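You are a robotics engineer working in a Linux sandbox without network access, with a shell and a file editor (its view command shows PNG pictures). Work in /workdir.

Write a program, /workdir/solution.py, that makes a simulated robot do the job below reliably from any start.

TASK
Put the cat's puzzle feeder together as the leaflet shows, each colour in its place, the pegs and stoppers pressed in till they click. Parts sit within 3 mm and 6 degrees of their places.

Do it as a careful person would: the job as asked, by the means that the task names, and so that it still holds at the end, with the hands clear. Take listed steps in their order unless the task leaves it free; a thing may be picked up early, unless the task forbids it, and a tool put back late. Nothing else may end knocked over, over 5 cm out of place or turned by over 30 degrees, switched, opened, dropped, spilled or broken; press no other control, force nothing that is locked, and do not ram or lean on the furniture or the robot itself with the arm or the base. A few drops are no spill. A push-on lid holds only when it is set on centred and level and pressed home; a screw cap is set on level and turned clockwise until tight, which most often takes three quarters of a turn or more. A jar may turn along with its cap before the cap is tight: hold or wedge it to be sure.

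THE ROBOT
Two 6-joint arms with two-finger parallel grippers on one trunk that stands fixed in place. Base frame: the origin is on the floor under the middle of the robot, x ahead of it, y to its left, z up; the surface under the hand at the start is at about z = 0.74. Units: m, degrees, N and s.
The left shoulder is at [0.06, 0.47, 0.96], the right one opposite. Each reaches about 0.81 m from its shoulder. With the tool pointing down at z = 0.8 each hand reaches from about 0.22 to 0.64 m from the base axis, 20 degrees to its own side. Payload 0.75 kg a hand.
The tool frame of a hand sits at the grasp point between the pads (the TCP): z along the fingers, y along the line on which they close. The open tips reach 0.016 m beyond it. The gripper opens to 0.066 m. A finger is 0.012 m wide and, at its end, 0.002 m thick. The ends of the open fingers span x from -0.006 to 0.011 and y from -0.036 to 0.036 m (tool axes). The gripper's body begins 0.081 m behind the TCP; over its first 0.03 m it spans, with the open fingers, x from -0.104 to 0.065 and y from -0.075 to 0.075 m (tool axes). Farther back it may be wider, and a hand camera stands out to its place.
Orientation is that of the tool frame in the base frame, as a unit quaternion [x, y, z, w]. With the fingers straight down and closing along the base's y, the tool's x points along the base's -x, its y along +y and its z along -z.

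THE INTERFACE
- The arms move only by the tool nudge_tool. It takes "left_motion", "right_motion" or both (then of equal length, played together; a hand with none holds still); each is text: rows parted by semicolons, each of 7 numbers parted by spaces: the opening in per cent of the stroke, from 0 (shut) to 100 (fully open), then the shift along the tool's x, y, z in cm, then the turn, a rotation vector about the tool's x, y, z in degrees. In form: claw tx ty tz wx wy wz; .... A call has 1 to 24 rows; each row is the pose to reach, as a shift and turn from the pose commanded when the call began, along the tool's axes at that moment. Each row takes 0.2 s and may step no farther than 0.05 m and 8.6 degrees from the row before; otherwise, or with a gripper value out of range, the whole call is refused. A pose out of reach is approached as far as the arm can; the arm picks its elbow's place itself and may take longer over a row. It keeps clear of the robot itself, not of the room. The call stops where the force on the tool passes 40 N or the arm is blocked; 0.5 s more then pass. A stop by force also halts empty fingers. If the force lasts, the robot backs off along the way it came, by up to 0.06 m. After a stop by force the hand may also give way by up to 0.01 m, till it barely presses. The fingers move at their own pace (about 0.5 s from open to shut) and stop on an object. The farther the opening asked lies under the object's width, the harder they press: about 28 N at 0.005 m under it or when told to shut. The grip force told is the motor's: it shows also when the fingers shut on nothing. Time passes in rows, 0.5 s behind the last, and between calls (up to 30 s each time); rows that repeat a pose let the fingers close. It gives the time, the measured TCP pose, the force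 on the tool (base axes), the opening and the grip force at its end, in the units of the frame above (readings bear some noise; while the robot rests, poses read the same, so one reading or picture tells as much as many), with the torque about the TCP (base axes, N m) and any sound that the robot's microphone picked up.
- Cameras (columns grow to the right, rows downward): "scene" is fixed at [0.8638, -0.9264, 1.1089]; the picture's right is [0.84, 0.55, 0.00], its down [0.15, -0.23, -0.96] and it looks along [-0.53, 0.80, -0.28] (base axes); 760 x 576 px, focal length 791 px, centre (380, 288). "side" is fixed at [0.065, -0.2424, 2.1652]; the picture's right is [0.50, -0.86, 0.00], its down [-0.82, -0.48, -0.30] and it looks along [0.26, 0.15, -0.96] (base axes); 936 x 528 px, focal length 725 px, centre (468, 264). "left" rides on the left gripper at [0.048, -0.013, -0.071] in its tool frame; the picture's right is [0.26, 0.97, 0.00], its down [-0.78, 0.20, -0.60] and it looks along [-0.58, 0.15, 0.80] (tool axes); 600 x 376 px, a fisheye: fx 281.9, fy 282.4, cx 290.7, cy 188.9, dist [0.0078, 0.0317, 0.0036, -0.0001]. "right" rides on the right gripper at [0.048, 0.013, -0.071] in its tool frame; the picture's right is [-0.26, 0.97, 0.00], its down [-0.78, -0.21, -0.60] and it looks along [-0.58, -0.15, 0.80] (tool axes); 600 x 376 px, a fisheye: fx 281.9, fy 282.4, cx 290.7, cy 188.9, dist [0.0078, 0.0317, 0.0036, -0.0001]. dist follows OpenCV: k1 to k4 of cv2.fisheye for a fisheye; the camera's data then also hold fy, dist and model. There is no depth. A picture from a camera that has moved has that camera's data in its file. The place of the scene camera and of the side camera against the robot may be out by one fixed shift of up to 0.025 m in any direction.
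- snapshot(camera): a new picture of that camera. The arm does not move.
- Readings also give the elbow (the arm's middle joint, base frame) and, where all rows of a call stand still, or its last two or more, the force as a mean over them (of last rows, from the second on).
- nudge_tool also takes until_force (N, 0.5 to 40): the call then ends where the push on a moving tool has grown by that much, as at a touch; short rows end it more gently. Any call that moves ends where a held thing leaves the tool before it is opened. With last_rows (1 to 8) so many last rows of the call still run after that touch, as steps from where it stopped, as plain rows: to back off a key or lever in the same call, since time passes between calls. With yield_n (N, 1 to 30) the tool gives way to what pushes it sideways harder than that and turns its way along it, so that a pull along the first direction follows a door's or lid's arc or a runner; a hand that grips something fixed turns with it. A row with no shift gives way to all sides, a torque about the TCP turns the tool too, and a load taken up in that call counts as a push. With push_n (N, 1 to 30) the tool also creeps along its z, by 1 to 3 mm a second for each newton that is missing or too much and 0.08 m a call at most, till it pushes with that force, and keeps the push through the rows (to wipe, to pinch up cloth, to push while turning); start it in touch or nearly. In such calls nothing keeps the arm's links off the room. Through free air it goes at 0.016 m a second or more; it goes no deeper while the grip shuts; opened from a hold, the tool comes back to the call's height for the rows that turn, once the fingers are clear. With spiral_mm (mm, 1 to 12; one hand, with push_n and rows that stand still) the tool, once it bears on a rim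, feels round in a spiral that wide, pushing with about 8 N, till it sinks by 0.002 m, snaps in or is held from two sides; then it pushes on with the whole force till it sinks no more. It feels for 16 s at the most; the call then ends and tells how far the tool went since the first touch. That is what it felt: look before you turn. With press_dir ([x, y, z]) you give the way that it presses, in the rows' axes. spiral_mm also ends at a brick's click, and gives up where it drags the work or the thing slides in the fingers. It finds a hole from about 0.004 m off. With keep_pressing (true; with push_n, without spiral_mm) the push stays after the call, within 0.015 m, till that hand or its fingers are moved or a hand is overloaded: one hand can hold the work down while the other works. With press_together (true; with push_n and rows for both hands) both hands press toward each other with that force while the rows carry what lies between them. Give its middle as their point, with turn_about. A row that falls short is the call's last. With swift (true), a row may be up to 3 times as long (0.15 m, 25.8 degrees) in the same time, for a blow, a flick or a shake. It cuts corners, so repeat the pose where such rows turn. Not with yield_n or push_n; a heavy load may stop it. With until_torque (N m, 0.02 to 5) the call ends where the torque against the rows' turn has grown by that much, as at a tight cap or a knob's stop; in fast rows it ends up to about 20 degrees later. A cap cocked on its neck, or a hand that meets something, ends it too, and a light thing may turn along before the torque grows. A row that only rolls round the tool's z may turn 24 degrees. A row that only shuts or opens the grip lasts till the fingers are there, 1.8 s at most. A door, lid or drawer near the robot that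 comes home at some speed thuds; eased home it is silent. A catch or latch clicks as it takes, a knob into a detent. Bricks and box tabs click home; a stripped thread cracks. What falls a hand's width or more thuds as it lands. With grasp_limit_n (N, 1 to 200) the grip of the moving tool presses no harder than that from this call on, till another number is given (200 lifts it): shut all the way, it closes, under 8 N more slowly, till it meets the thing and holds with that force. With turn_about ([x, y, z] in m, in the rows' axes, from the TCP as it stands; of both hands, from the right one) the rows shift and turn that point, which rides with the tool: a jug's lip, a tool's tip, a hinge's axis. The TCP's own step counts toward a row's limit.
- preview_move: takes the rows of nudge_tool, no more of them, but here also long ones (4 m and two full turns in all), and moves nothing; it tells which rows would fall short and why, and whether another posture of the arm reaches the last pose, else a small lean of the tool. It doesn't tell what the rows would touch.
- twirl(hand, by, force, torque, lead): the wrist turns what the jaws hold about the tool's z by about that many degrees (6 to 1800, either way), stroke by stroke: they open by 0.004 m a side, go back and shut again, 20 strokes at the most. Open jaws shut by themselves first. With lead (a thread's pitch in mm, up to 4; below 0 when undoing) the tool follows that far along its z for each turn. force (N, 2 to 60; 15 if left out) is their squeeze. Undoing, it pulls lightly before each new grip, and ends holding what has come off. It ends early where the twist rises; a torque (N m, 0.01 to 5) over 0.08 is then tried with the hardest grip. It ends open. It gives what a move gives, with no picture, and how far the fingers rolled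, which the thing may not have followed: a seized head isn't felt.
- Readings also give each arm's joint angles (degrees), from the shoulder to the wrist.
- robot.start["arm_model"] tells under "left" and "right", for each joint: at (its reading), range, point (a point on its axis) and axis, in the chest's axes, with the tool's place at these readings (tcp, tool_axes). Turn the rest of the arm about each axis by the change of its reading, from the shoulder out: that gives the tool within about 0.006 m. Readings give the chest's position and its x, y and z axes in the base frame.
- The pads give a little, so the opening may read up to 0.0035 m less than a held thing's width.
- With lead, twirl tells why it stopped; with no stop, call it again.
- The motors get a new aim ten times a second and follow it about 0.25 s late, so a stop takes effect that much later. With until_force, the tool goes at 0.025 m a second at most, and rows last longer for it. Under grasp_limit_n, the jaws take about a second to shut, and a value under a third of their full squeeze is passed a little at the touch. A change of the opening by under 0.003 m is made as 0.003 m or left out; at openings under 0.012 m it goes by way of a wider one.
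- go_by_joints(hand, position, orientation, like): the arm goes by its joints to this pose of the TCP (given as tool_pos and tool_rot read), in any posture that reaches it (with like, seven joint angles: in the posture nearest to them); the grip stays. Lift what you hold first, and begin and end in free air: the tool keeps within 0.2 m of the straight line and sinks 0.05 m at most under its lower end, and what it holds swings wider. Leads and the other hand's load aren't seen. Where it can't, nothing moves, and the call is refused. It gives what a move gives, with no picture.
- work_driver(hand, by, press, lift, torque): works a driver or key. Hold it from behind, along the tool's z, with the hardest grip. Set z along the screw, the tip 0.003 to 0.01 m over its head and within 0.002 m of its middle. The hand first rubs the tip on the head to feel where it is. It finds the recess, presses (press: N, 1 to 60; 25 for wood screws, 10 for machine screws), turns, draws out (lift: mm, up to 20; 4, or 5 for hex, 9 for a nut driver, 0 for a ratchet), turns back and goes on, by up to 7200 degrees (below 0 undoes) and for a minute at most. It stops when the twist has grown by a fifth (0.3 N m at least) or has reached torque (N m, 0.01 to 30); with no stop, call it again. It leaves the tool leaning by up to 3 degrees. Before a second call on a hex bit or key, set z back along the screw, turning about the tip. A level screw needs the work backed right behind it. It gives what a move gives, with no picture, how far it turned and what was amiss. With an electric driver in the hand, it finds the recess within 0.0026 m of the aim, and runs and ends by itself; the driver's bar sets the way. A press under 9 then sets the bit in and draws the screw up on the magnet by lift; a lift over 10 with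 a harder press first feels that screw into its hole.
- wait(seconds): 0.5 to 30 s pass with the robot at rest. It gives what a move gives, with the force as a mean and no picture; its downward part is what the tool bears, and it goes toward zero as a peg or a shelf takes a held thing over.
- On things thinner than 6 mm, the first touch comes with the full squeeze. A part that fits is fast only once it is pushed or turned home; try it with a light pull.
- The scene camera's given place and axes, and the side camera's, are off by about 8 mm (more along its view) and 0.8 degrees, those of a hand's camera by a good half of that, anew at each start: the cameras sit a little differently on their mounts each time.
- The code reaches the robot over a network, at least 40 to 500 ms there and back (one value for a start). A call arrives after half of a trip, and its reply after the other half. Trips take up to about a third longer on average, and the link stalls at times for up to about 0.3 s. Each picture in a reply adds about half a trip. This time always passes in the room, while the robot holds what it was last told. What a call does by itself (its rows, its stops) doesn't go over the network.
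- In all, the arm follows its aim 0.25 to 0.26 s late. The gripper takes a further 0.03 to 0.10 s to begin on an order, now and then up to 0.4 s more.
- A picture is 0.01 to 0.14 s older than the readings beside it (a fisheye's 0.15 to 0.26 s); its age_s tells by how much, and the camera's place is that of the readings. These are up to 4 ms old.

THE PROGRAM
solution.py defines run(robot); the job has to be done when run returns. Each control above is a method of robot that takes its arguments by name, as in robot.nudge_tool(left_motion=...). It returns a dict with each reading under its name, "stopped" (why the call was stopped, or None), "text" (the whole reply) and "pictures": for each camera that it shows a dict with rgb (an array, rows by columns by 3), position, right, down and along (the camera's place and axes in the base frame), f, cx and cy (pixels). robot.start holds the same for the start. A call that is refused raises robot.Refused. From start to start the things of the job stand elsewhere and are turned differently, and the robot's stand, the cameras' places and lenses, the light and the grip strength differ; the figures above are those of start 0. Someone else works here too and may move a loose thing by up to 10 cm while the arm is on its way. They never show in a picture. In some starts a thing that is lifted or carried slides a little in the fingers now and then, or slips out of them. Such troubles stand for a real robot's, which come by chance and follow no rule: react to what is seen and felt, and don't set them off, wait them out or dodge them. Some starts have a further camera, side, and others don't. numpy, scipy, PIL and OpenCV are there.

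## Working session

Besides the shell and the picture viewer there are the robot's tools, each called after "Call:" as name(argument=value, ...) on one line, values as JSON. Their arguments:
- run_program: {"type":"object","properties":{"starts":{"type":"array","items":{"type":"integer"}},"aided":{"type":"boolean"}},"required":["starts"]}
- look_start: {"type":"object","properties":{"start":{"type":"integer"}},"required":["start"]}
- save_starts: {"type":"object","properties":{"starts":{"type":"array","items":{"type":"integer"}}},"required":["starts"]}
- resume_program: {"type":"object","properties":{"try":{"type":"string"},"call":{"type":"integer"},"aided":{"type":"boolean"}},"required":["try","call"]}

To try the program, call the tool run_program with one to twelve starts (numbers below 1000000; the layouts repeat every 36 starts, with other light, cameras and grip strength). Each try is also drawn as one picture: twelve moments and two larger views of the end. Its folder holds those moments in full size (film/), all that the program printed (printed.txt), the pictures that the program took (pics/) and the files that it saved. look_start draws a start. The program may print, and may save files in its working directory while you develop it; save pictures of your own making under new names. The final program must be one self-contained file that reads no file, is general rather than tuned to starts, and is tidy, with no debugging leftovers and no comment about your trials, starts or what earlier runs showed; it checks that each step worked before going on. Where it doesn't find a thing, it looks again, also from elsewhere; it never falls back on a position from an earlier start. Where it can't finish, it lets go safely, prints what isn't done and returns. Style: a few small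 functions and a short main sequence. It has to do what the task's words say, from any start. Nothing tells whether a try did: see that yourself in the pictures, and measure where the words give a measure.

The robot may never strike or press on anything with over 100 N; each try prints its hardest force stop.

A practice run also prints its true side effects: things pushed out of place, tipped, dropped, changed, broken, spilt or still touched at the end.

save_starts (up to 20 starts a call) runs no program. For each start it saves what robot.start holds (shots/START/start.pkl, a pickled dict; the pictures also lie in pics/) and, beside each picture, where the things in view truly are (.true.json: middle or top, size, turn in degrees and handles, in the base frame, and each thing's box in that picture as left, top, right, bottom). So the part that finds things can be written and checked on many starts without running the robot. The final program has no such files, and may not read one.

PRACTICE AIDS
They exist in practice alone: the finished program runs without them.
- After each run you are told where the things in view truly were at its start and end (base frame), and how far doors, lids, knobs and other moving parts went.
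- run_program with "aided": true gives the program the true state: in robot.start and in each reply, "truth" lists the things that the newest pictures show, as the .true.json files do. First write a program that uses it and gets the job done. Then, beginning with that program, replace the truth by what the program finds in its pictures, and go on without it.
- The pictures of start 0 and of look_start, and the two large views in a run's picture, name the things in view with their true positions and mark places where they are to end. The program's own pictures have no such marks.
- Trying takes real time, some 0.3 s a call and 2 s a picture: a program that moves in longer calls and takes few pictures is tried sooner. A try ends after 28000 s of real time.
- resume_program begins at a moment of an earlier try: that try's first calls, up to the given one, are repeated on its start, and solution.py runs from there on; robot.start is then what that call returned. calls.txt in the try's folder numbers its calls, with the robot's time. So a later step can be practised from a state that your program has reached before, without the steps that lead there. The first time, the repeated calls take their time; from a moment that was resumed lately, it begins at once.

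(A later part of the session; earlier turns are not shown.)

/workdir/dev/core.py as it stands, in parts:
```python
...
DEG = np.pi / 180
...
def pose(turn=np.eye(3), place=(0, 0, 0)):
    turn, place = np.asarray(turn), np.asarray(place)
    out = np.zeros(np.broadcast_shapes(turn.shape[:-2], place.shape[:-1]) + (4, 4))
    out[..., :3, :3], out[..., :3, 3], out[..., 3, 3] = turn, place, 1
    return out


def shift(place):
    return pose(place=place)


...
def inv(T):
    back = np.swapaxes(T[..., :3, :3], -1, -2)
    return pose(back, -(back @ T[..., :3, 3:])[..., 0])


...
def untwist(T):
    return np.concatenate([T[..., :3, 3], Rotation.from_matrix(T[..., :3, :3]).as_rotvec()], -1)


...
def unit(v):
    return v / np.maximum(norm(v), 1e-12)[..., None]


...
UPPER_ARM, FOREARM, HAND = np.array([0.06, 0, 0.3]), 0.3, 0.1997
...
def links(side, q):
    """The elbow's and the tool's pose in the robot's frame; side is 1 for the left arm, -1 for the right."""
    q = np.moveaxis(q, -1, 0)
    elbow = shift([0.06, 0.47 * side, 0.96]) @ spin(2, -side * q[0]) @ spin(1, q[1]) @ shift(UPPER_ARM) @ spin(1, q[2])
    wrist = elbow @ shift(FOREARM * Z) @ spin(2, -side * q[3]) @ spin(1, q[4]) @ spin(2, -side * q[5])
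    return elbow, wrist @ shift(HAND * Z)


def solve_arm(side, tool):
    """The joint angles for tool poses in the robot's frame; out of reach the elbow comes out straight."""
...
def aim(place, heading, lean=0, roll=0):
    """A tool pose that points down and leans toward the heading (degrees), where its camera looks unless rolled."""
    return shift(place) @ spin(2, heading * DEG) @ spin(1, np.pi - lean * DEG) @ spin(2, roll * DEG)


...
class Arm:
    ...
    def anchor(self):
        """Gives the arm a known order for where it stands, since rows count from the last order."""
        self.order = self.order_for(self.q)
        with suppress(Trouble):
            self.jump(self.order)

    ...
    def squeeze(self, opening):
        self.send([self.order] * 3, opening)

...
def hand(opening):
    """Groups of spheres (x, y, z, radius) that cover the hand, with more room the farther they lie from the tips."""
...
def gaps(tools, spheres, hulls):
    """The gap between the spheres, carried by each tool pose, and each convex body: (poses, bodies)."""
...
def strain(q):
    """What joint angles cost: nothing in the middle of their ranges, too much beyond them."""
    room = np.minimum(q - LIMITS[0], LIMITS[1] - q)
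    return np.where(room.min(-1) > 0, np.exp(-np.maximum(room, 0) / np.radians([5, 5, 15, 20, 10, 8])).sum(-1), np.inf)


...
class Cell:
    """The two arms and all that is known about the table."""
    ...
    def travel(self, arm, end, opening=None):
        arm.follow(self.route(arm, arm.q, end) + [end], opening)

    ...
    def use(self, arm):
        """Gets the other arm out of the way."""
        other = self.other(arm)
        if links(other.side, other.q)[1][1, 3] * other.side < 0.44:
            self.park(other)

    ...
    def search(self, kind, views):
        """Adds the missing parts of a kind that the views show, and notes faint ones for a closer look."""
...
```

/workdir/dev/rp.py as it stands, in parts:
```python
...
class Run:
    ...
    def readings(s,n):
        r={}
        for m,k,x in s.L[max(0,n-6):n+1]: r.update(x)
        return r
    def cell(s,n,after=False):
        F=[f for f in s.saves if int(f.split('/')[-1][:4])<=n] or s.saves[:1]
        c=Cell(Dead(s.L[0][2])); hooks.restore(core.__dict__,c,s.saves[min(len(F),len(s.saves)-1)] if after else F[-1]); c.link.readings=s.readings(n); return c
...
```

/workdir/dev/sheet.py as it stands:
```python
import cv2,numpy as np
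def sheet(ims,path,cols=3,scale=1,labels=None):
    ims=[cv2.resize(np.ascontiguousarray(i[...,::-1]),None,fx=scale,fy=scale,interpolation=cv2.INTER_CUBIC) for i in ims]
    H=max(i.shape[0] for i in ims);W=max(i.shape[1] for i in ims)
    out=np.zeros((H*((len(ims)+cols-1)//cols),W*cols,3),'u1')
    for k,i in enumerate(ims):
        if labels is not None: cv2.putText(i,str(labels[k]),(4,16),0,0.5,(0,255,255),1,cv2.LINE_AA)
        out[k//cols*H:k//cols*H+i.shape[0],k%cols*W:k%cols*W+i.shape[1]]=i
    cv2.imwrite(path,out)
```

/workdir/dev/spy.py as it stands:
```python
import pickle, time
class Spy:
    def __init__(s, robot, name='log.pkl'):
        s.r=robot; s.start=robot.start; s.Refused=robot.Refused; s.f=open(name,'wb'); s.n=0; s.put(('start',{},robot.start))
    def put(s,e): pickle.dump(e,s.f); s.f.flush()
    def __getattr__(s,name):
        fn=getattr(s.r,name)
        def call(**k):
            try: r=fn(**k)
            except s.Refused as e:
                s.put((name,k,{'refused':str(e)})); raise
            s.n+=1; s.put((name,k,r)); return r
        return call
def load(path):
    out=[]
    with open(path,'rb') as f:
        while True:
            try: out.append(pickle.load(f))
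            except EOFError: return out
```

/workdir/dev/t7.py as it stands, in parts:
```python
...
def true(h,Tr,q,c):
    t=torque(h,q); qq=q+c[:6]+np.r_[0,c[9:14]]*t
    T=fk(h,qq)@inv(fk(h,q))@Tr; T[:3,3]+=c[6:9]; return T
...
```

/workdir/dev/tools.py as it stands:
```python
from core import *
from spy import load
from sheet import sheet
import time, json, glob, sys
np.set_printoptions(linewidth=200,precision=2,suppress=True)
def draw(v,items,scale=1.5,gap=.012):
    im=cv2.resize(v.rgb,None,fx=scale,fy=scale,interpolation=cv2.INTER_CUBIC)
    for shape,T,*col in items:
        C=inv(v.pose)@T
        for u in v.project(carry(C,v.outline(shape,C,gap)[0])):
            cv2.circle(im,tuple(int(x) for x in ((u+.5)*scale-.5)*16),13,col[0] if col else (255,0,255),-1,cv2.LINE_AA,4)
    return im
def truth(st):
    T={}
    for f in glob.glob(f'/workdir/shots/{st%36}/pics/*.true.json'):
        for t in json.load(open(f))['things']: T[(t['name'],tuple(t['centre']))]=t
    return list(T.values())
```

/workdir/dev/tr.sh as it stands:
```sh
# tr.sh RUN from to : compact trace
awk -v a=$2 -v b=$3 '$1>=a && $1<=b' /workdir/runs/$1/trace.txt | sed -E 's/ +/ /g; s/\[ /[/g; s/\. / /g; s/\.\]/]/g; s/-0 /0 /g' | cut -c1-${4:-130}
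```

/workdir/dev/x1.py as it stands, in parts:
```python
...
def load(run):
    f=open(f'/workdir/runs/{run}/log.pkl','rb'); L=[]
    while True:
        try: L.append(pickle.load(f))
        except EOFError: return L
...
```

```bash
cd /workdir/dev; sh tr.sh 016_start221 0 700 170 | grep -v " at \[\|grip \|let_go\|recover" | cut -c1-150 | head -150
```

```text
 35 survey 14 po75 po74 fe84 fe81 fe78 dr80 re83 ye85 bl84 ta89 ta86 ta83 sh86 sh85 sh78 we84 we81 we75 missing ['stopper'] hints 4
 44 look [3 0] [3 0] base moved [0 0 -0]
 44 survey 18 po75 po74 fe84 fe81 fe78 dr80 re83 ye85 bl84 ta89 ta86 ta83 sh86 sh85 sh78 we84 we81 we75 st61 st55 missing [] hints 0
 44 ===== post [-15 60 8]
 44 plan post [-364.5 25.2 41.6] up [0 0 1] left w22 o38 lean -40 c0.0 doubt 0.0 (False,)
 46 recheck 0.76 [0.8 0.1]
 51 closed w20.9 miss [-1 -0.3 0.4 0 -0.2 0.3]
 53 place GOAL [65.3 -55.7 8 ] cost 1.3 rest 0.0 lean -40 q [60 55 60 7 26 164]
 69 recheck 0.81 [0.4 0.3]
 69 DONE post 25
 69 ===== post [-135 60 8]
 69 plan post [-304.8 25.3 41.9] up [0 0 1] left w22 o38 lean 45 c0.2 > right w22 o38 lean -25 c0.0 doubt 0.0 (False,)
 72 recheck 0.67 [1 0.2]
 77 closed w21.1 miss [0.6 1 -0.2 -0.2 0.4 0.4]
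 83 passed 144/186 [0.5 0.6 -0.2 -0.5 0.3 -0.2]
 83 TROUBLE it found no way there; nothing moved
 84 TROUBLE it found no way there; nothing moved
 86 closed w20.9 miss [-1.7 0.4 0.1 0 -0.1 0.1]
 90 place GOAL [173.5 -4 8 ] cost 0.6 rest 0.0 lean -48 q [11 42 91 48 72 50]
 106 recheck 0.86 [0.8 0.1]
 106 DONE post 37
 106 ===== drum [-75 60 71.5]
 106 plan drum [-346.6 99.5 24.7] up [1 0 -0.1] left w38 o54 lean 56 c0.6 doubt 0.0 (False,)
 109 recheck 0.61 [0.5 0.7]
 114 closed w36.5 miss [1.4 0.6 0.1 0 0.3 0.1]
 116 place GOAL [119.6 -29.9 71.5] cost 2.1 rest 0.0 lean 49 q [60 62 46 11 25 -18]
 132 recheck 0.64 [1.1 0.6]
 132 DONE drum 26
 132 ===== stopper [-15 60 93]
 132 plan stopper [-340.6 -32.7 7.9] up [1 0 -0.1] left w21 o37 lean -7 c0.0 doubt 0.0 (False,)
 134 recheck 0.59 [0.6 1 ]
 139 closed w20.9 miss [-0.9 0.5 -0.3 -0.1 -0.2 -0.2]
 141 place spot [-491 -30 -5.2] cost 0.3 rest 4.9 lean -1 q [5 28 113 0 39 89]
 152 recheck 0.66 [1.9 0 ]
 152 plan stopper [-489.9 -28.1 -5.2] up [1 0 0] left w21 o37 lean 45 c0.0 doubt 0.0 (False,)
 155 look [105 48] [157 123] base moved [0 0 -0]
 155 recheck 0.77 [2.1 0.8]
 160 closed w20.9 miss [1.6 1.4 -0.9 -0.2 0.1 0.3]
 162 look [88 39] [143 104] base moved [0 0 0]
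 162 place GOAL [65.5 -55.8 93 ] cost 1.5 rest 0.0 lean -46 q [59 48 65 13 22 159]
 179 TEXT heard: snap
 184 DONE stopper 52
 184 ===== stopper [-135 60 93]
 184 plan stopper [-190.2 67.9 7.5] up [1 0 0.1] left w21 o29 lean 5 c0.0 > right w21 o37 lean -40 c0.0 doubt 0.0 (False,)
 186 recheck 0.62 [0.7 5.4]
 191 closed w20.9 miss [-1.1 -0.6 -2.4 0 -0.4 0.1]
 198 passed 32/41 [-0.4 0.3 0.1 0 0 0 ]
 198 TROUBLE it found no way there; nothing moved
 199 TROUBLE it found no way there; nothing moved
 203 TROUBLE the other hand missed the stopper
 204 place spot [-490 -29 -5.2] cost 0.2 rest 100.0 lean 1 q [7 30 109 -2 40 2]
 216 recheck 0.61 [0.8 1 ]
 216 plan stopper [-490.3 -29.3 -5.2] up [1 0 -0] left w21 o37 lean -15 c0.0 > right w21 o37 lean -35 c0.0 doubt 0.4 (False,)
 219 recheck 0.76 [1.7 15 ]
 224 closed w20.9 miss [-0.1 -0.3 0.7 0.3 -0.1 0.1]
 230 passed 26/53 [2.1 1.1 -0.7 0 0.1 -0.1]
 230 TROUBLE it found no way there; nothing moved
 231 TROUBLE it found no way there; nothing moved
 235 TROUBLE the other hand missed the stopper
 236 place spot [-490 -29 -5.2] cost 0.6 rest 100.0 lean -16 q [7 39 93 0 64 1]
 248 recheck 0.73 [2.1 12.7]
 248 plan stopper [-489.8 -28.9 -3.4] up [1 0 0.2] left w21 o37 lean 13 c0.0 > right w21 o37 lean -40 c0.0 doubt 0.8 (False,)
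 251 recheck 0.60 [1.9 12.7]
 256 closed w20.9 miss [-0.7 0.7 0.7 -0.1 -0.1 -0.4]
 262 passed 32/39 [0.2 0.5 -0.1 -0.1 0 0 ]
 262 TROUBLE it found no way there; nothing moved
 263 TROUBLE it found no way there; nothing moved
 267 TROUBLE the other hand missed the stopper
 268 place spot [-490 -29 -5.2] cost 0.4 rest 100.0 lean 0 q [7 31 109 -2 41 3]
 280 recheck 0.55 [1.7 0.8]
 280 plan stopper [-489.5 -28.4 -5.2] up [1 0 -0] left w21 o37 lean 15 c0.0 > right w21 o37 lean -35 c0.0 doubt 1.2 (False,)
 283 recheck 0.68 [1.5 2.1]
 288 closed w20.9 miss [-1.6 0 0 0.2 -0.2 -0.1]
 294 passed 48/58 [-0.1 0.6 -0.2 0 0 -0.2]
 294 TROUBLE it found no way there; nothing moved
 295 TROUBLE it found no way there; nothing moved
 299 TROUBLE the other hand missed the stopper
 300 place spot [-491 -30 -5.2] cost 0.5 rest 100.0 lean 15 q [14 30 111 -23 44 116]
 312 recheck 0.54 [1 0.1]
 312 plan stopper [-490.6 -29.1 -5.2] up [1 0 -0] left w21 o37 lean 0 c0.0 > right w21 o37 lean -40 c0.0 doubt 1.6 (False,)
 315 recheck 0.65 [0.9 0.4]
 320 closed w20.9 miss [0.2 -1.4 -0.1 0.2 0 -0.1]
 327 passed 28/40 [-0.4 0.4 0.1 0 0 0 ]
 327 TROUBLE it found no way there; nothing moved
 328 TROUBLE it found no way there; nothing moved
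 332 TROUBLE the other hand missed the stopper
 333 place spot [-490 -29 -5.2] cost 0.4 rest 100.0 lean 0 q [7 30 109 -1 41 3]
 345 recheck 0.54 [0.4 0 ]
 345 plan stopper [-489.6 -30 -5.2] up [1 0 -0] left w21 o37 lean 0 c0.0 > right w21 o37 lean -40 c0.0 doubt 2.0 (False,)
 348 recheck 0.57 [0.2 0.3]
 353 closed w20.9 miss [0.3 0.2 -0.1 0 0.1 0 ]
 359 passed 32/40 [-0.4 0.5 0.1 -0.1 0 -0.1]
 359 TROUBLE it found no way there; nothing moved
 360 TROUBLE it found no way there; nothing moved
 364 TROUBLE the other hand missed the stopper
 365 place spot [-490 -29 -5.2] cost 0.3 rest 100.0 lean 0 q [7 30 109 -2 41 3]
 377 recheck 0.58 [0.2 0.3]
 377 plan stopper [-490.1 -29.8 -5.2] up [1 0 -0] left w21 o37 lean 0 c0.0 > right w21 o37 lean -40 c0.0 doubt 2.0 (False,)
 380 recheck 0.56 [0 0.1]
 385 closed w20.9 miss [-1.6 -0.3 -0.3 0 -0.4 -0.3]
 391 passed 32/37 [0.4 0.8 -0.2 -0.1 0 0 ]
 391 TROUBLE it found no way there; nothing moved
 392 TROUBLE it found no way there; nothing moved
 396 TROUBLE the other hand missed the stopper
 397 place spot [-490 -29 -5.2] cost 0.4 rest 100.0 lean 0 q [7 30 109 -2 41 3]
 409 recheck 0.61 [0.2 2.7]
 409 plan stopper [-490 -29.8 -5.1] up [1 0 -0] left w21 o37 lean -18 c0.0 > right w21 o37 lean -35 c0.0 doubt 2.0 (False,)
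 412 recheck 0.67 [0.7 5 ]
 417 closed w21.1 miss [-0.7 -0.4 0.5 0.3 -0.2 0 ]
 424 passed 42/56 [0.1 0.4 -0.1 -0.1 -0.1 -0.1]
 424 TROUBLE it found no way there; nothing moved
 425 TROUBLE it found no way there; nothing moved
 429 TROUBLE the other hand missed the stopper
 430 place spot [-490 -29 -5.2] cost 0.7 rest 100.0 lean -17 q [6 40 92 0 65 1]
 442 recheck 0.70 [1.5 6.3]
 442 plan stopper [-489.5 -28.8 -4.5] up [1 0 -0.1] left w21 o37 lean 9 c0.0 > right w21 o37 lean -35 c0.0 doubt 2.0 (False,)
 445 recheck 0.58 [0.7 6.3]
 450 closed w20.9 miss [-0.4 -0.2 0.2 0 0 0 ]
 456 passed 49/58 [-0.6 0.4 -0.3 0.1 -0.2 -0.1]
 456 TROUBLE it found no way there; nothing moved
 457 TROUBLE it found no way there; nothing moved
 461 TROUBLE the other hand missed the stopper
 462 place spot [-491 -30 -5.2] cost 0.5 rest 100.0 lean 16 q [14 31 110 -24 44 116]
 474 recheck 0.57 [0.7 0.6]
 474 plan stopper [-490 -30.7 -5.2] up [1 0 -0] left w21 o37 lean 15 c0.0 > right w21 o37 lean -35 c0.0 doubt 2.0 (False,)
 477 recheck 0.61 [1.1 1.4]
 482 closed w20.9 miss [0.3 0 0.3 -0.1 -0.1 -0.2]
 489 passed 44/57 [-1.3 0.2 -0.1 0.1 -0.2 0 ]
 489 TROUBLE it found no way there; nothing moved
 490 TROUBLE it found no way there; nothing moved
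 494 TROUBLE the other hand missed the stopper
 495 place spot [-491 -30 -5.2] cost 0.6 rest 100.0 lean 15 q [14 31 111 -23 44 116]
 507 recheck 0.61 [1.1 1.7]
 507 plan stopper [-489.8 -29.7 -6.3] up [1 0 -0] left w21 o37 lean -2 c0.0 > right w21 o37 lean -40 c0.0 doubt 2.0 (False,)
 510 recheck 0.64 [1.6 1.8]
 515 closed w20.9 miss [0.4 -0.1 -0.4 0 -0.1 0.1]
 522 passed 33/44 [-0.1 1 -0.2 -0.1 0 -0.1]
 522 TROUBLE it found no way there; nothing moved
 523 TROUBLE it found no way there; nothing moved
 527 TROUBLE the other hand missed the stopper
 528 place spot [-490 -29 -5.2] cost 0.3 rest 100.0 lean 0 q [7 30 109 -2 41 2]
 540 recheck 0.58 [0.7 0.4]
 540 plan stopper [-489.4 -29.7 -5.2] up [1 0 -0] left w21 o37 lean 0 c0.0 > right w21 o37 lean -40 c0.0 doubt 2.0 (False,)
 543 recheck 0.70 [3 21]
 543 TROUBLE the stopper lies otherwise
 545 END po po dr st | calls 545 troubles 36 real 1265 cpu 44
```

```bash
cd /workdir/dev; cat show.py; cat rp.py; ls ../runs/016_start240/ ../runs/016_start240/v | head -60; python - <<'E'
import json
d=json.load(open('/workdir/shots/24/pics/000_scene.true.json')) if __import__('os').path.exists('/workdir/shots/24/pics/000_scene.true.json') else None
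print(str(d)[:600])
E
```

```text
"show.py run cols crop n... : sheet of the hook's pictures (first at or after call n); crop f=full, c=centre"
import sys,glob,cv2,numpy as np
from sheet import sheet
run,cols,crop=sys.argv[1],int(sys.argv[2]),sys.argv[3]; ims=[]; lab=[]
for a in sys.argv[4:]:
    if ':' in a: run,a=a.split(':')
    F=sorted(glob.glob(glob.glob(f'/workdir/runs/{run}')[0]+'/v/*.jpg')); f=[f for f in F if int(f.split('/')[-1][:4])>=int(a)][0]
    im=cv2.imread(f)[...,::-1]; lab.append(f.split('/')[-1][:-4])
    ims.append(cv2.resize(im,(600,376),interpolation=cv2.INTER_AREA) if crop=='f' else im[90:690,330:830] if crop=='c' else cv2.resize(im[90:690,330:830],None,fx=.6,fy=.6,interpolation=cv2.INTER_AREA))
sheet(ims,'/workdir/pics/a.png',cols,labels=lab)
"Helpers to revisit a logged run."
from tools import *
import pickle, hooks, core
class Dead:
    def __init__(s,start): s.start=start
class Run:
    def __init__(s,name):
        s.dir=glob.glob('/workdir/runs/'+name)[0]; s.L=load(s.dir+'/log.pkl'); s.saves=sorted(glob.glob(s.dir+'/v/*.pkl'))
        s.snaps=[n for n,(m,k,r) in enumerate(s.L) if m=='snapshot']; s.files=sorted(f for f in glob.glob(s.dir+'/pics/*.png') if not f.split('/')[-1].startswith('000'))
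        s.files.sort(key=lambda f:int(f.split('/')[-1].split('_')[0]))
    def picture(s,n):
        m,k,r=s.L[n]; p=dict(r['pictures'][k['camera']]); f=s.files[s.snaps.index(n)]; assert k['camera'] in f; p['rgb']=cv2.imread(f)[...,::-1].copy(); return p
    def readings(s,n):
        r={}
        for m,k,x in s.L[max(0,n-6):n+1]: r.update(x)
        return r
    def cell(s,n,after=False):
        F=[f for f in s.saves if int(f.split('/')[-1][:4])<=n] or s.saves[:1]
        c=Cell(Dead(s.L[0][2])); hooks.restore(core.__dict__,c,s.saves[min(len(F),len(s.saves)-1)] if after else F[-1]); c.link.readings=s.readings(n); return c
    def view(s,c,n):
        c.link.readings=s.readings(n); arm=[a for a in c.arms if a.name==s.L[n][1]['camera']][0]; return View(s.picture(n),arm)
../runs/016_start240/:
calls.txt
film
film.png
log.pkl
pics
printed.txt
solution.py
trace.txt
v

../runs/016_start240/v:
0085_plan.pkl
0087_check.jpg
0087_plan.pkl
0089_check.jpg
0100_plan.pkl
0103_check.jpg
0110_grip.jpg
0112_grip.jpg
0115_grip.jpg
0126_check.jpg
0126_plan.pkl
0128_check.jpg
0135_grip.jpg
0137_grip.jpg
0140_grip.jpg
0151_check.jpg
0151_plan.pkl
0153_check.jpg
0160_grip.jpg
0162_grip.jpg
0165_grip.jpg
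0176_check.jpg
0176_plan.pkl
0179_check.jpg
0183_check.jpg
0187_plan.pkl
0190_check.jpg
0192_plan.pkl
0195_check.jpg
0202_grip.jpg
0205_grip.jpg
0214_check.jpg
0214_plan.pkl
0217_check.jpg
0224_grip.jpg
0227_grip.jpg
0230_grip.jpg
0246_plan.pkl
0249_end.pkl
{'time_s': 0.0, 'things': [{'name': 'puzzle feeder base', 'centre': [0.455, -0.06, 0.763], 'size': [0.32, 0.2, 0.022], 'yaw': -90.0, 'tilt': 0, 'foot_top_z': [0.752, 0.774], 'box': [373, 207, 600, 355]}, {'name': 'wavy fence', 'centre': [0.37, -0.304, 0.771], 'size': [0.006, 0.07, 0.039], 'yaw': -90.0, 'tilt': 0, 'foot_top_z': [0.752, 0.791], 'box': [584, 197, 632, 226]}, {'name': 'wavy fence', 'centre': [0.37, -0.35, 0.771], 'size': [0.006, 0.07, 0.039], 'yaw': -90.0, 'tilt': 0, 'foot_top_z': [0.752, 0.791], 'box': [593, 187, 640, 214]}, {'name': 'wavy fence', 'centre': [0.37, -0.396, 0.771],
```

```bash
cd /workdir/dev; python show.py 016_start240 2 f 87 89 179 190 195 202
```

```text
(no output)
```

View /workdir/pics/a.png

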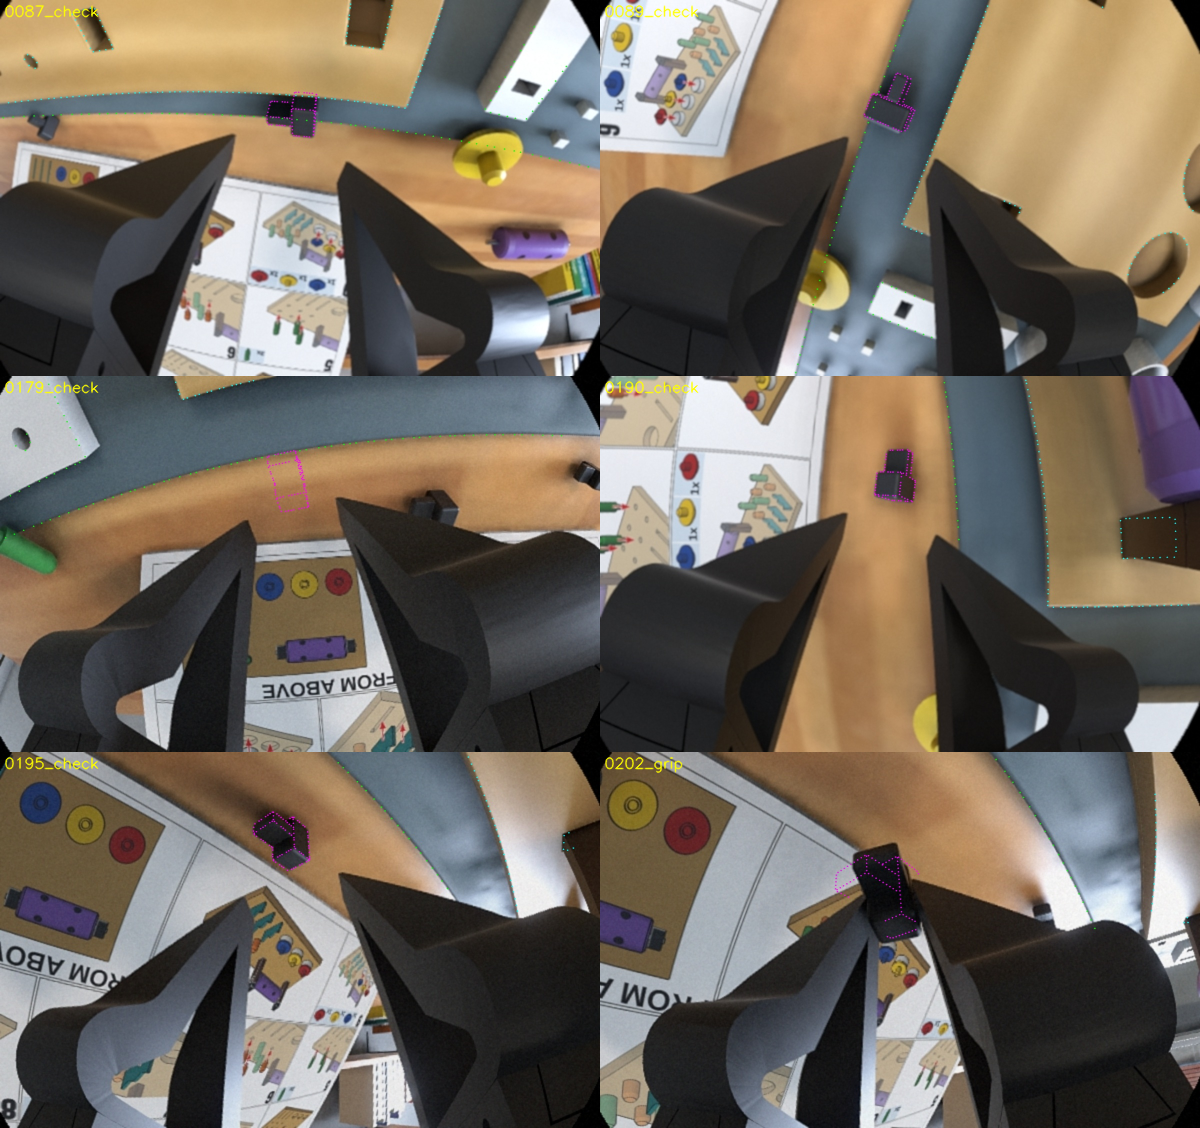

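View /workdir/runs/016_start240/film.png

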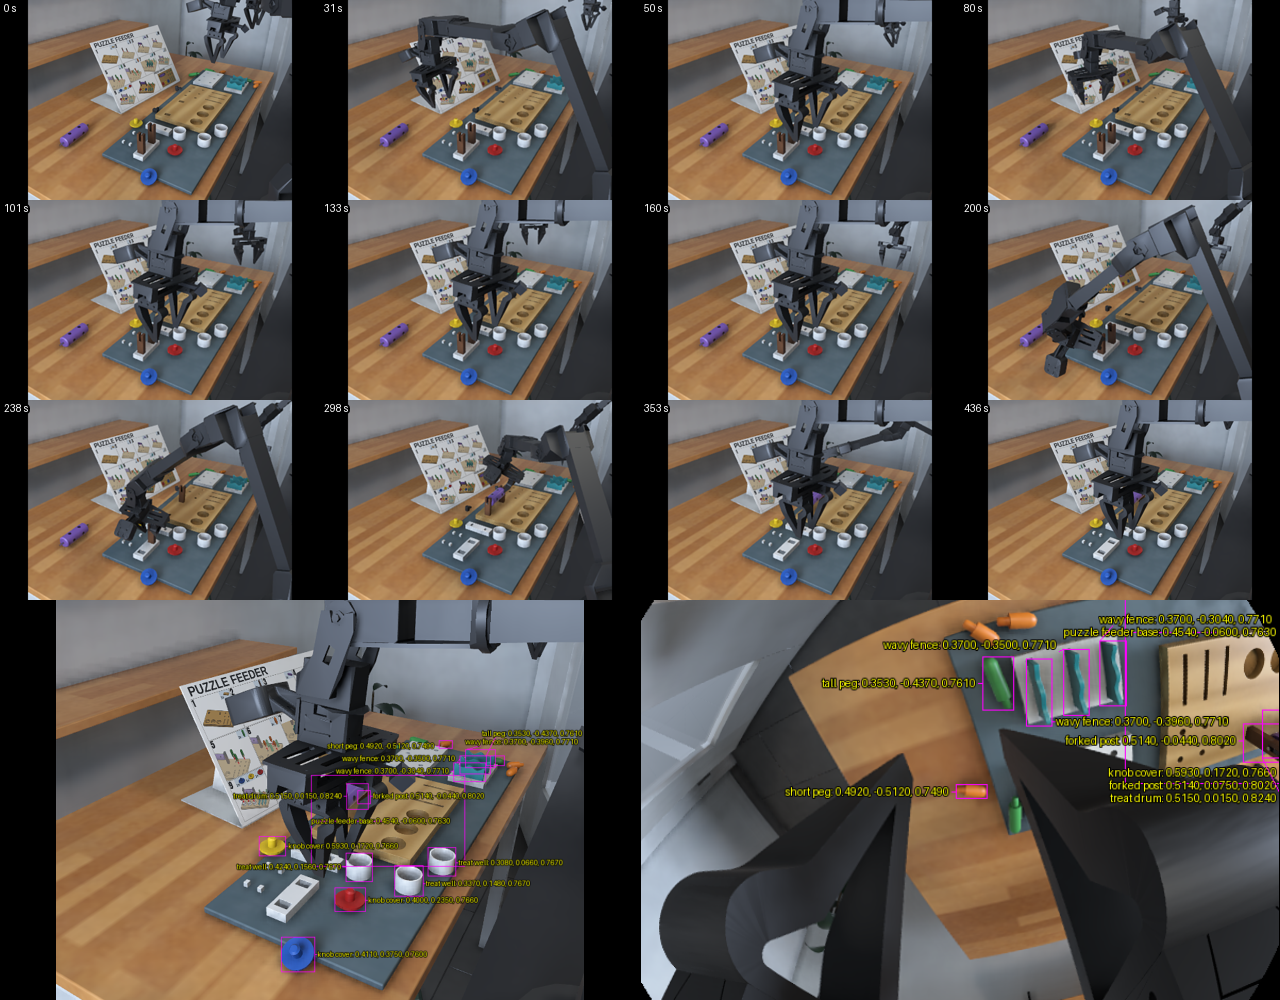

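```bash
cd /workdir/dev
python - <<'E'
from rp import *
for name,n in (('016_start217',615),('016_start217',625),('016_start244',457),('016_start244',459),('016_start244',513)):
    R=Run(name); r=R.readings(n)
    print(name,n,r['right_joint angles'],r['right_tool_pos'],r['right_elbow'])
    T=pose(Rotation.from_quat(r['right_tool_rot']).as_matrix(),r['right_tool_pos']); print('  wrist',(T@shift(-HAND*Z))[:3,3].round(3),'x',T[:3,0].round(2),'z',T[:3,2].round(2))
print(R.L[457][2]['text'])
E
cat probe10.py | head -30; cat hook.py
```

```text
016_start217 615 [66.2, 9.6, 0.0, 142.6, -98.8, 44.9, -19.4] [0.322, -0.2207, 0.8655] [0.1042, -0.3701, 1.246]
  wrist [ 0.2 -0.2  1. ] x [ 0.6 -0.2  0.8] z [ 0.8  0.1 -0.6]
016_start217 625 [61.6, 21.8, 0.0, 140.5, -107.7, 44.6, -19.7] [0.34, -0.2333, 0.8082] [0.139, -0.3229, 1.2161]
  wrist [ 0.2 -0.2  0.9] x [0.6 0.  0.8] z [ 0.8  0.1 -0.6]
016_start244 457 [74.3, 37.4, 0.0, 92.6, -43.5, 88.4, -35.7] [0.2924, -0.1503, 0.8552] [0.122, -0.249, 1.1619]
  wrist [ 0.2 -0.   1. ] x [ 0.3 -0.5  0.8] z [ 0.5 -0.6 -0.6]
016_start244 459 [74.3, 37.6, 0.0, 92.6, -43.5, 88.5, -35.7] [0.2925, -0.1505, 0.8537] [0.122, -0.248, 1.1611]
  wrist [ 0.2 -0.   1. ] x [ 0.3 -0.5  0.8] z [ 0.5 -0.6 -0.6]
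016_start244 513 [74.9, 45.4, 0.0, 89.5, -44.7, 88.0, -31.1] [0.2929, -0.1469, 0.8107] [0.127, -0.2229, 1.1279]
  wrist [ 0.2 -0.   0.9] x [ 0.3 -0.5  0.8] z [ 0.6 -0.6 -0.5]
time_s: 685.6
left_tool_pos: [0.3002, 0.4804, 1.0311]
left_tool_rot: [0.0, 1.0, 0.0, 0.003]
left_contact_force: [0.1, 0.1, 0.4]
left_wrist_torque: [0.02, 0.0, 0.02]
left_grip_width: 0.0389
left_grasp_force: 0.0
left_joint angles: [-2.4, -22.4, 0.0, 118.0, 0.0, 84.1, -2.4]
left_elbow: [0.0011, 0.4669, 1.26]
right_tool_pos: [0.2924, -0.1503, 0.8552]
right_tool_rot: [0.794, -0.396, 0.428, 0.173]
right_contact_force: [-2.3, -8.1, 3.2]
right_wrist_torque: [0.07, -0.01, -0.15]
right_grip_width: 0.0167
right_grasp_force: 23.5
right_joint angles: [74.3, 37.4, 0.0, 92.6, -43.5, 88.4, -35.7]
right_elbow: [0.122, -0.249, 1.1619]
right hand out of reach, approached as far as the arm can: row 14 (row 14: the arm would meet the robot's body; short by 0.006 m and 1.0 degrees)
right joints allow a turn about the tool's z of: [210.0, 0.0]
chest position: [-0.0001, -0.0, 0.9601]
chest axes: [[1.0, 0.0, 0.0], [0.0, 1.0, 0.0], [0.0, 0.0, 1.0]]


def run(robot):
    import pickle, os
    st=int(os.getcwd().split('start')[-1]); cell=Cell(robot); D=[]; [a.anchor() for a in cell.arms]
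    a=cell.arms[st%2]; x,y,hd,ln=((.5,-.1,50,40),(.5,.08,-40,-10),(.4,-.1,30,5),(.52,.05,-50,55))[st%4]
    cell.use(a); T0=aim((x,y,.93),hd,ln); cell.travel(a,solve_arm(a.side,shift(.02*Z)@T0))
    for rep in range(16):
        mode=('go','nudge')[rep%2]
        for h in (.02,.008,.003,-.005,-.005,-.014):
            want=solve_arm(a.side,shift(h*Z)@T0); way=want-solve_arm(a.side,shift((h+(.005 if h<.02 else -.02))*Z)@T0); o=a.order_for(want,way); Q=[]
            if mode=='go' or h==.02: a.go(o); Q.append(a.q); cell.link('wait',seconds=.5); Q.append(a.q)
            else: a.send([o,o]); Q.append(a.q)
            if rep<4: cell.link('wait',seconds=.5); Q.append(a.q)
            D.append(dict(s=a.side,mode=mode,h=h,o=o,Q=Q,want=want))
    pickle.dump(D,open('D.pkl','wb'))


# ======== development hooks
import sys as _sys, time as _time, pickle as _pickle, os as _os, traceback as _tb, functools as _ft
_sys.path.insert(0, '/workdir/dev')
import hooks as _hooks
run = _hooks.install(globals())
```

View /workdir/start0/pics/000_side.png

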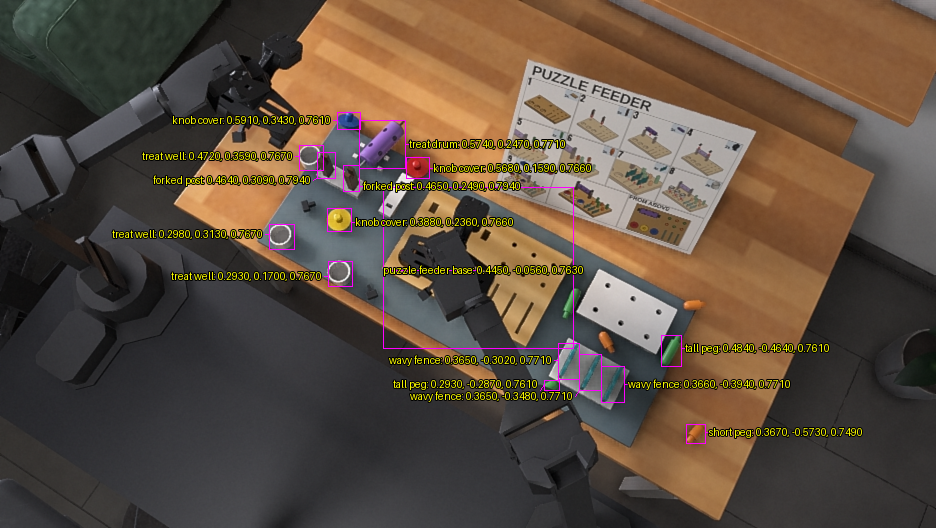

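```bash
cd /workdir/dev; cat > probe11.py <<'E'

def run(robot):
    import pickle, os, time
    st=int(os.getcwd().split('start')[-1]); cell=Cell(robot); D=[]; [a.anchor() for a in cell.arms]
    a=cell.arms[st%2]; cell.use(a); cell.travel(a,solve_arm(a.side,aim((.4,.15*a.side,1.0),-40*a.side,10))); a.anchor(); a.squeeze(.03)
    rng=np.random.default_rng(st); t0=time.time(); T0=links(a.side,a.order)[1]
    sp=np.vstack(hand(.03))
    while len(D)<260 and time.time()-t0<400:
        T=aim((rng.uniform(.27,.42),rng.uniform(-.12,.5)*a.side,rng.uniform(.76,.86)),rng.uniform(-100,100),rng.uniform(0,80),rng.choice([0,180,180])+rng.normal()*20)
        d=(X,Z,unit(X+Z))[rng.integers(3)]
        P=shift(np.linspace(.09,0,10)[:,None]*d)@T
        q=solve_arm(a.side,P)
        if not np.isfinite(strain(q)).all(): continue
        g=gaps(P,sp,Cell.BENCH.hulls)[:,0]
        if g[-1]>.035 or g[0]<.04: continue
        path=np.vstack([links(a.side,np.linspace(a.order,q[0],9)[1:-1])[1],P])
        rows=untwist(inv(T0)@path)*np.repeat([100,1/DEG],3)
        text=";".join(" ".join(f"{v:.3f}" for v in (45,*r)) for r in rows)
        try: r=robot.preview_move(**{a.name+'_motion':text})['text']
        except robot.Refused as e: r='REFUSED '+str(e)
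        D.append(dict(side=a.side,P=P,q=q,g=g,text=r))
    pickle.dump(D,open('D.pkl','wb')); print(len(D),time.time()-t0); print(D[0]['text'][:500]); print(D[1]['text'][:500])
E
cat core.py probe11.py > ../solution.py
```

```text
(no output)
```

Call:
run_program(starts=[72,73])

```text
start 72: the program ran to its end; ended at 73 s after 269 calls; force stops 0; side effects: none; picture: runs/017_start72/film.png
truly, at the start (base frame, m): puzzle feeder base middle [0.445, -0.056, 0.763], turned -89.0 degrees; wavy fence middle [0.365, -0.302, 0.771], turned -89.0 degrees; wavy fence middle [0.365, -0.348, 0.771], turned -89.0 degrees; wavy fence middle [0.366, -0.394, 0.771], turned -89.0 degrees; treat well middle [0.472, 0.359, 0.767], turned -180.0 degrees; treat well middle [0.293, 0.17, 0.767], turned -148.0 degrees; treat well middle [0.298, 0.313, 0.767], turned -101.0 degrees; knob cover middle [0.568, 0.159, 0.766], turned 62.0 degrees; knob cover middle [0.388, 0.236, 0.766], turned 161.0 degrees; knob cover middle [0.591, 0.343, 0.761], turned -99.0 degrees; forked post middle [0.464, 0.309, 0.794], turned -89.0 degrees; forked post middle [0.465, 0.249, 0.794], turned -89.0 degrees; treat drum middle [0.574, 0.247, 0.771], turned 170.0 degrees; tall peg middle [0.484, -0.464, 0.761], turned -92.0 degrees; short peg middle [0.367, -0.573, 0.749], turned 75.0 degrees; tall peg middle [0.293, -0.287, 0.761], turned 58.0 degrees
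truly, at the end (base frame, m): puzzle feeder base middle [0.445, -0.056, 0.763], turned -89.0 degrees; wavy fence middle [0.365, -0.302, 0.771], turned -89.0 degrees; wavy fence middle [0.365, -0.348, 0.771], turned -89.0 degrees; wavy fence middle [0.366, -0.394, 0.771], turned -89.0 degrees; treat well middle [0.472, 0.359, 0.767], turned -180.0 degrees; treat well middle [0.293, 0.17, 0.767], turned -148.0 degrees; treat well middle [0.298, 0.313, 0.767], turned -101.0 degrees; knob cover middle [0.568, 0.159, 0.766], turned 62.0 degrees; knob cover middle [0.388, 0.236, 0.766], turned 161.0 degrees; knob cover middle [0.591, 0.343, 0.761], turned -99.0 degrees; forked post middle [0.464, 0.309, 0.794], turned -89.0 degrees; forked post middle [0.465, 0.249, 0.794], turned -89.0 degrees; treat drum middle [0.574, 0.247, 0.771], turned 170.0 degrees; tall peg middle [0.484, -0.464, 0.761], turned -92.0 degrees; short peg middle [0.367, -0.573, 0.749], turned 75.0 degrees; tall peg middle [0.293, -0.287, 0.761], turned 58.0 degrees
260 93.32480549812317
every row is in reach
every row is in reach

start 73: the program ran to its end; ended at 41 s after 269 calls; force stops 0; side effects: none; picture: runs/017_start73/film.png
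truly, at the start (base frame, m): puzzle feeder base middle [0.429, -0.02, 0.763], turned 80.0 degrees; wavy fence middle [0.364, -0.257, 0.771], turned -91.0 degrees; wavy fence middle [0.364, -0.303, 0.771], turned -91.0 degrees; wavy fence middle [0.363, -0.349, 0.771], turned -91.0 degrees; treat well middle [0.393, 0.385, 0.767], turned 74.0 degrees; treat well middle [0.315, 0.28, 0.767], turned 135.0 degrees; treat well middle [0.491, 0.242, 0.767], turned -162.0 degrees; knob cover middle [0.425, 0.315, 0.766], turned -158.0 degrees; knob cover middle [0.361, 0.209, 0.766], turned 1.0 degrees; knob cover middle [0.536, 0.358, 0.766], turned 169.0 degrees; forked post middle [0.484, 0.35, 0.794], turned -91.0 degrees; forked post middle [0.483, 0.29, 0.794], turned -91.0 degrees; treat drum middle [0.657, 0.319, 0.759], turned 86.0 degrees; tall peg middle [0.353, -0.22, 0.761], turned 99.0 degrees; short peg middle [0.43, -0.222, 0.761], turned 60.0 degrees; tall peg middle [0.6, -0.232, 0.757], turned -30.0 degrees
truly, at the end (base frame, m): puzzle feeder base middle [0.429, -0.02, 0.763], turned 80.0 degrees; wavy fence middle [0.364, -0.257, 0.771], turned -91.0 degrees; wavy fence middle [0.364, -0.303, 0.771], turned -91.0 degrees; wavy fence middle [0.363, -0.349, 0.771], turned -91.0 degrees; treat well middle [0.393, 0.385, 0.767], turned 74.0 degrees; treat well middle [0.315, 0.28, 0.767], turned 135.0 degrees; treat well middle [0.491, 0.242, 0.767], turned -162.0 degrees; knob cover middle [0.425, 0.315, 0.766], turned -158.0 degrees; knob cover middle [0.361, 0.209, 0.766], turned 1.0 degrees; knob cover middle [0.536, 0.358, 0.766], turned 169.0 degrees; forked post middle [0.484, 0.35, 0.794], turned -91.0 degrees; forked post middle [0.483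, 0.29, 0.794], turned -91.0 degrees; treat drum middle [0.657, 0.319, 0.759], turned 86.0 degrees; tall peg middle [0.353, -0.22, 0.761], turned 99.0 degrees; short peg middle [0.43, -0.222, 0.761], turned 60.0 degrees; tall peg middle [0.6, -0.232, 0.757], turned -30.0 degrees
260 67.3406138420105
left hand would fall short: row 8, 9, 10, 11, 12, 13, 14, 15, 16, 17 (row 8: joint 4 at its end (1 is at the shoulder); short by 0.011 m and 43.0 degrees; no clear posture reaches the last pose from here; it does with the tool turned by [-3.0, 6.0, -13.0] degrees about the base axes)
every row is in reach
```

```bash
cd /workdir/dev; cat > a1.py <<'E'
from tools import *
import pickle,collections
D=sum((pickle.load(open(f'/workdir/runs/017_start{s}/D.pkl','rb')) for s in (72,73)),[])
C=collections.Counter(re.sub(r'[-\d.]+','N',re.search(r'\(row \d+: ([^;)]*)',d['text']).group(1)) if '(row' in d['text'] else d['text'][:40] for d in D); print(C)
S=[]
for d in D:
    if 'every row' in d['text']: S+=[(d['P'][i],d['q'][i],d['side'],0,d['g'][i]) for i in range(10)]
    elif "robot's body" in d['text']:
        rows=[int(x) for x in re.search(r'short: row ([\d, ]+)',d['text']).group(1).replace(' ','').split(',') if x]; k=rows[0]-8
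        if k>=0: S+=[(d['P'][i],d['q'][i],d['side'],int(i==k),d['g'][i]) for i in range(k+1)]
P,Q,side,bad,g=map(np.array,zip(*S))
print(bad.sum(),len(bad)); print('bad g',np.percentile(g[bad>0]*1e3,[0,5,25,50,75,95,100])); print('ok g',np.percentile(g[bad==0]*1e3,[0,1,5,25]))
pickle.dump((P,Q,side,bad,g),open('body.pkl','wb'))
for i in np.flatnonzero(bad>0)[np.argsort(-g[bad>0])][:14]: print(side[i],'%.0f'%(g[i]*1e3),(P[i,:3,3]*1e3).round(),(Q[i]/DEG).round(),'x',P[i,:3,0].round(1),'z',P[i,:3,2].round(1))
E
export OMP_NUM_THREADS=1; python a1.py; grep -h "robot's body" -m3 <(python -c "
import pickle
for d in pickle.load(open('/workdir/runs/017_start72/D.pkl','rb')): print(d['text'])")
```

```text
Counter({'every row is in reach': 400, "the arm would meet the robot's body": 66, 'joint N at its end (N is at the shoulder': 51, "the arm can't take that pose from this posture": 3})
66 4575
bad g [-25.62 -17.6  -10.62  -6.17  -2.78   2.35  27.13]
ok g [-28.99  -4.39   5.69  26.82]
1 27 [321. 442. 853.] [ 20. -13. 159. -82.  18. -86.] x [ 0.8 -0.1  0.6] z [ 0.6  0.1 -0.8]
-1 26 [ 304. -474.  829.] [   7.  -10.  158.  -51.   13. -110.] x [ 0.9 -0.2  0.4] z [ 0.4 -0.1 -0.9]
-1 20 [ 317. -411.  860.] [ 34. -12. 160. -90.  28. -58.] x [ 0.8 -0.1  0.7] z [ 0.6 -0.1 -0.8]
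-1 3 [ 288. -415.  767.] [ -9.  14. 156.  94.  28.  32.] x [0.6 0.6 0.5] z [ 0.3  0.4 -0.9]
1 2 [302. 457. 812.] [ 20.  -2. 158. -78.  21. -64.] x [0.8 0.3 0.5] z [ 0.4  0.2 -0.9]
1 1 [336.  21. 782.] [ 70.  41.  94. -59.  40. -84.] x [ 0.7 -0.3  0.6] z [ 0.6 -0.1 -0.8]
1 0 [282. 462. 834.] [-39.  12. 148.  58.  60.  45.] x [ 0.6 -0.4  0.7] z [ 0.3 -0.7 -0.6]
-1 0 [ 306. -484.  784.] [-20.   7. 157.  97.  21.  25.] x [0.7 0.6 0.5] z [ 0.4  0.2 -0.9]
1 0 [277. 340. 791.] [-14.  34. 157. 101.  65. -35.] x [-0.2 -0.5  0.8] z [ 0.3 -0.8 -0.4]
1 -0 [324. 175. 796.] [ 70.  41. 101. -52.  74. -51.] x [0.6 0.2 0.8] z [ 0.6  0.5 -0.6]
-1 -1 [ 292. -399.  884.] [ 65.   6. 155. -75.  69.  -1.] x [ 0.2 -0.5  0.9] z [ 0.8 -0.5 -0.4]
-1 -1 [ 330. -250.  832.] [ 61.  13. 139. -83.  41. -43.] x [ 0.7 -0.   0.7] z [ 0.7 -0.1 -0.7]
-1 -1 [ 332. -109.  825.] [ 70.  32. 103. -54.  57. -72.] x [0.8 0.  0.7] z [ 0.7 -0.2 -0.7]
1 -2 [331. -88. 873.] [ 78.  47.  73. -75.  53. -60.] x [0.5 0.1 0.9] z [ 0.8 -0.2 -0.5]
right hand would fall short: row 14, 15, 16, 17 (row 14: the arm would meet the robot's body; short by 0.007 m and 0.0 degrees; no clear posture reaches the last pose from here; it does with the tool turned by [5.0, 3.0, 14.0] degrees about the base axes)
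right hand would fall short: row 14, 15, 16, 17 (row 14: the arm would meet the robot's body; short by 0.003 m and 0.0 degrees; no clear posture reaches the last pose from here; it does with the tool turned by [0.0, 14.0, 4.0] degrees about the base axes)
right hand would fall short: row 15, 16, 17 (row 15: the arm would meet the robot's body; short by 0.005 m and 0.0 degrees; no clear posture reaches the last pose from here; it does with the tool turned by [-2.0, 14.0, -5.0] degrees about the base axes)
```

```bash
cd /workdir/dev; cat ins.py; python ins.py 'peg' '016*' | cut -c1-200
```

```text
"Lists the heights of each insertion."
import re,sys,glob
for f in sorted(sum((glob.glob(f'/workdir/runs/{a}/trace.txt') for a in sys.argv[2:]),[])):
    kind=None; line=None
    for l in open(f):
        if l[5:10]=='plan ': kind=re.match(r'plan (.*?) \[',l[5:]).group(1); w=re.findall(r' w(\d+).*? c([\d.]+)',l)[-1]
        m=re.search(r'place (GOAL|rack).*lean (-?\d+)',l)
        if m: line=f'{f.split("start")[1][:-10]}@{l[:4].strip()} {kind[:4]} {m.group(1)[0]} w{w[0]} c{w[1]} l{m.group(2)}:'; prev=9
        elif line and ' at [' in l:
            x,y,z=map(float,re.search(r'at \[(.*?)\]',l).group(1).split())
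            if z<prev-.0 and z<0.3 or prev<.3 and z<.3: line+=' %.1f'%z+('(%.0f)'%(x*x+y*y)**.5 if x*x+y*y>6 else '')
            elif prev<.3: line+=' /'
            prev=z
        elif line and 'seek' in l: line+=' S'
        elif line and 'snap' in l: line+=' !'
        elif line and ('let_go' in l or 'TROUBLE' in l):
            if re.match(sys.argv[1],kind): print(line+(' T' if 'TROUBLE' in l else ''))
            line=None
```

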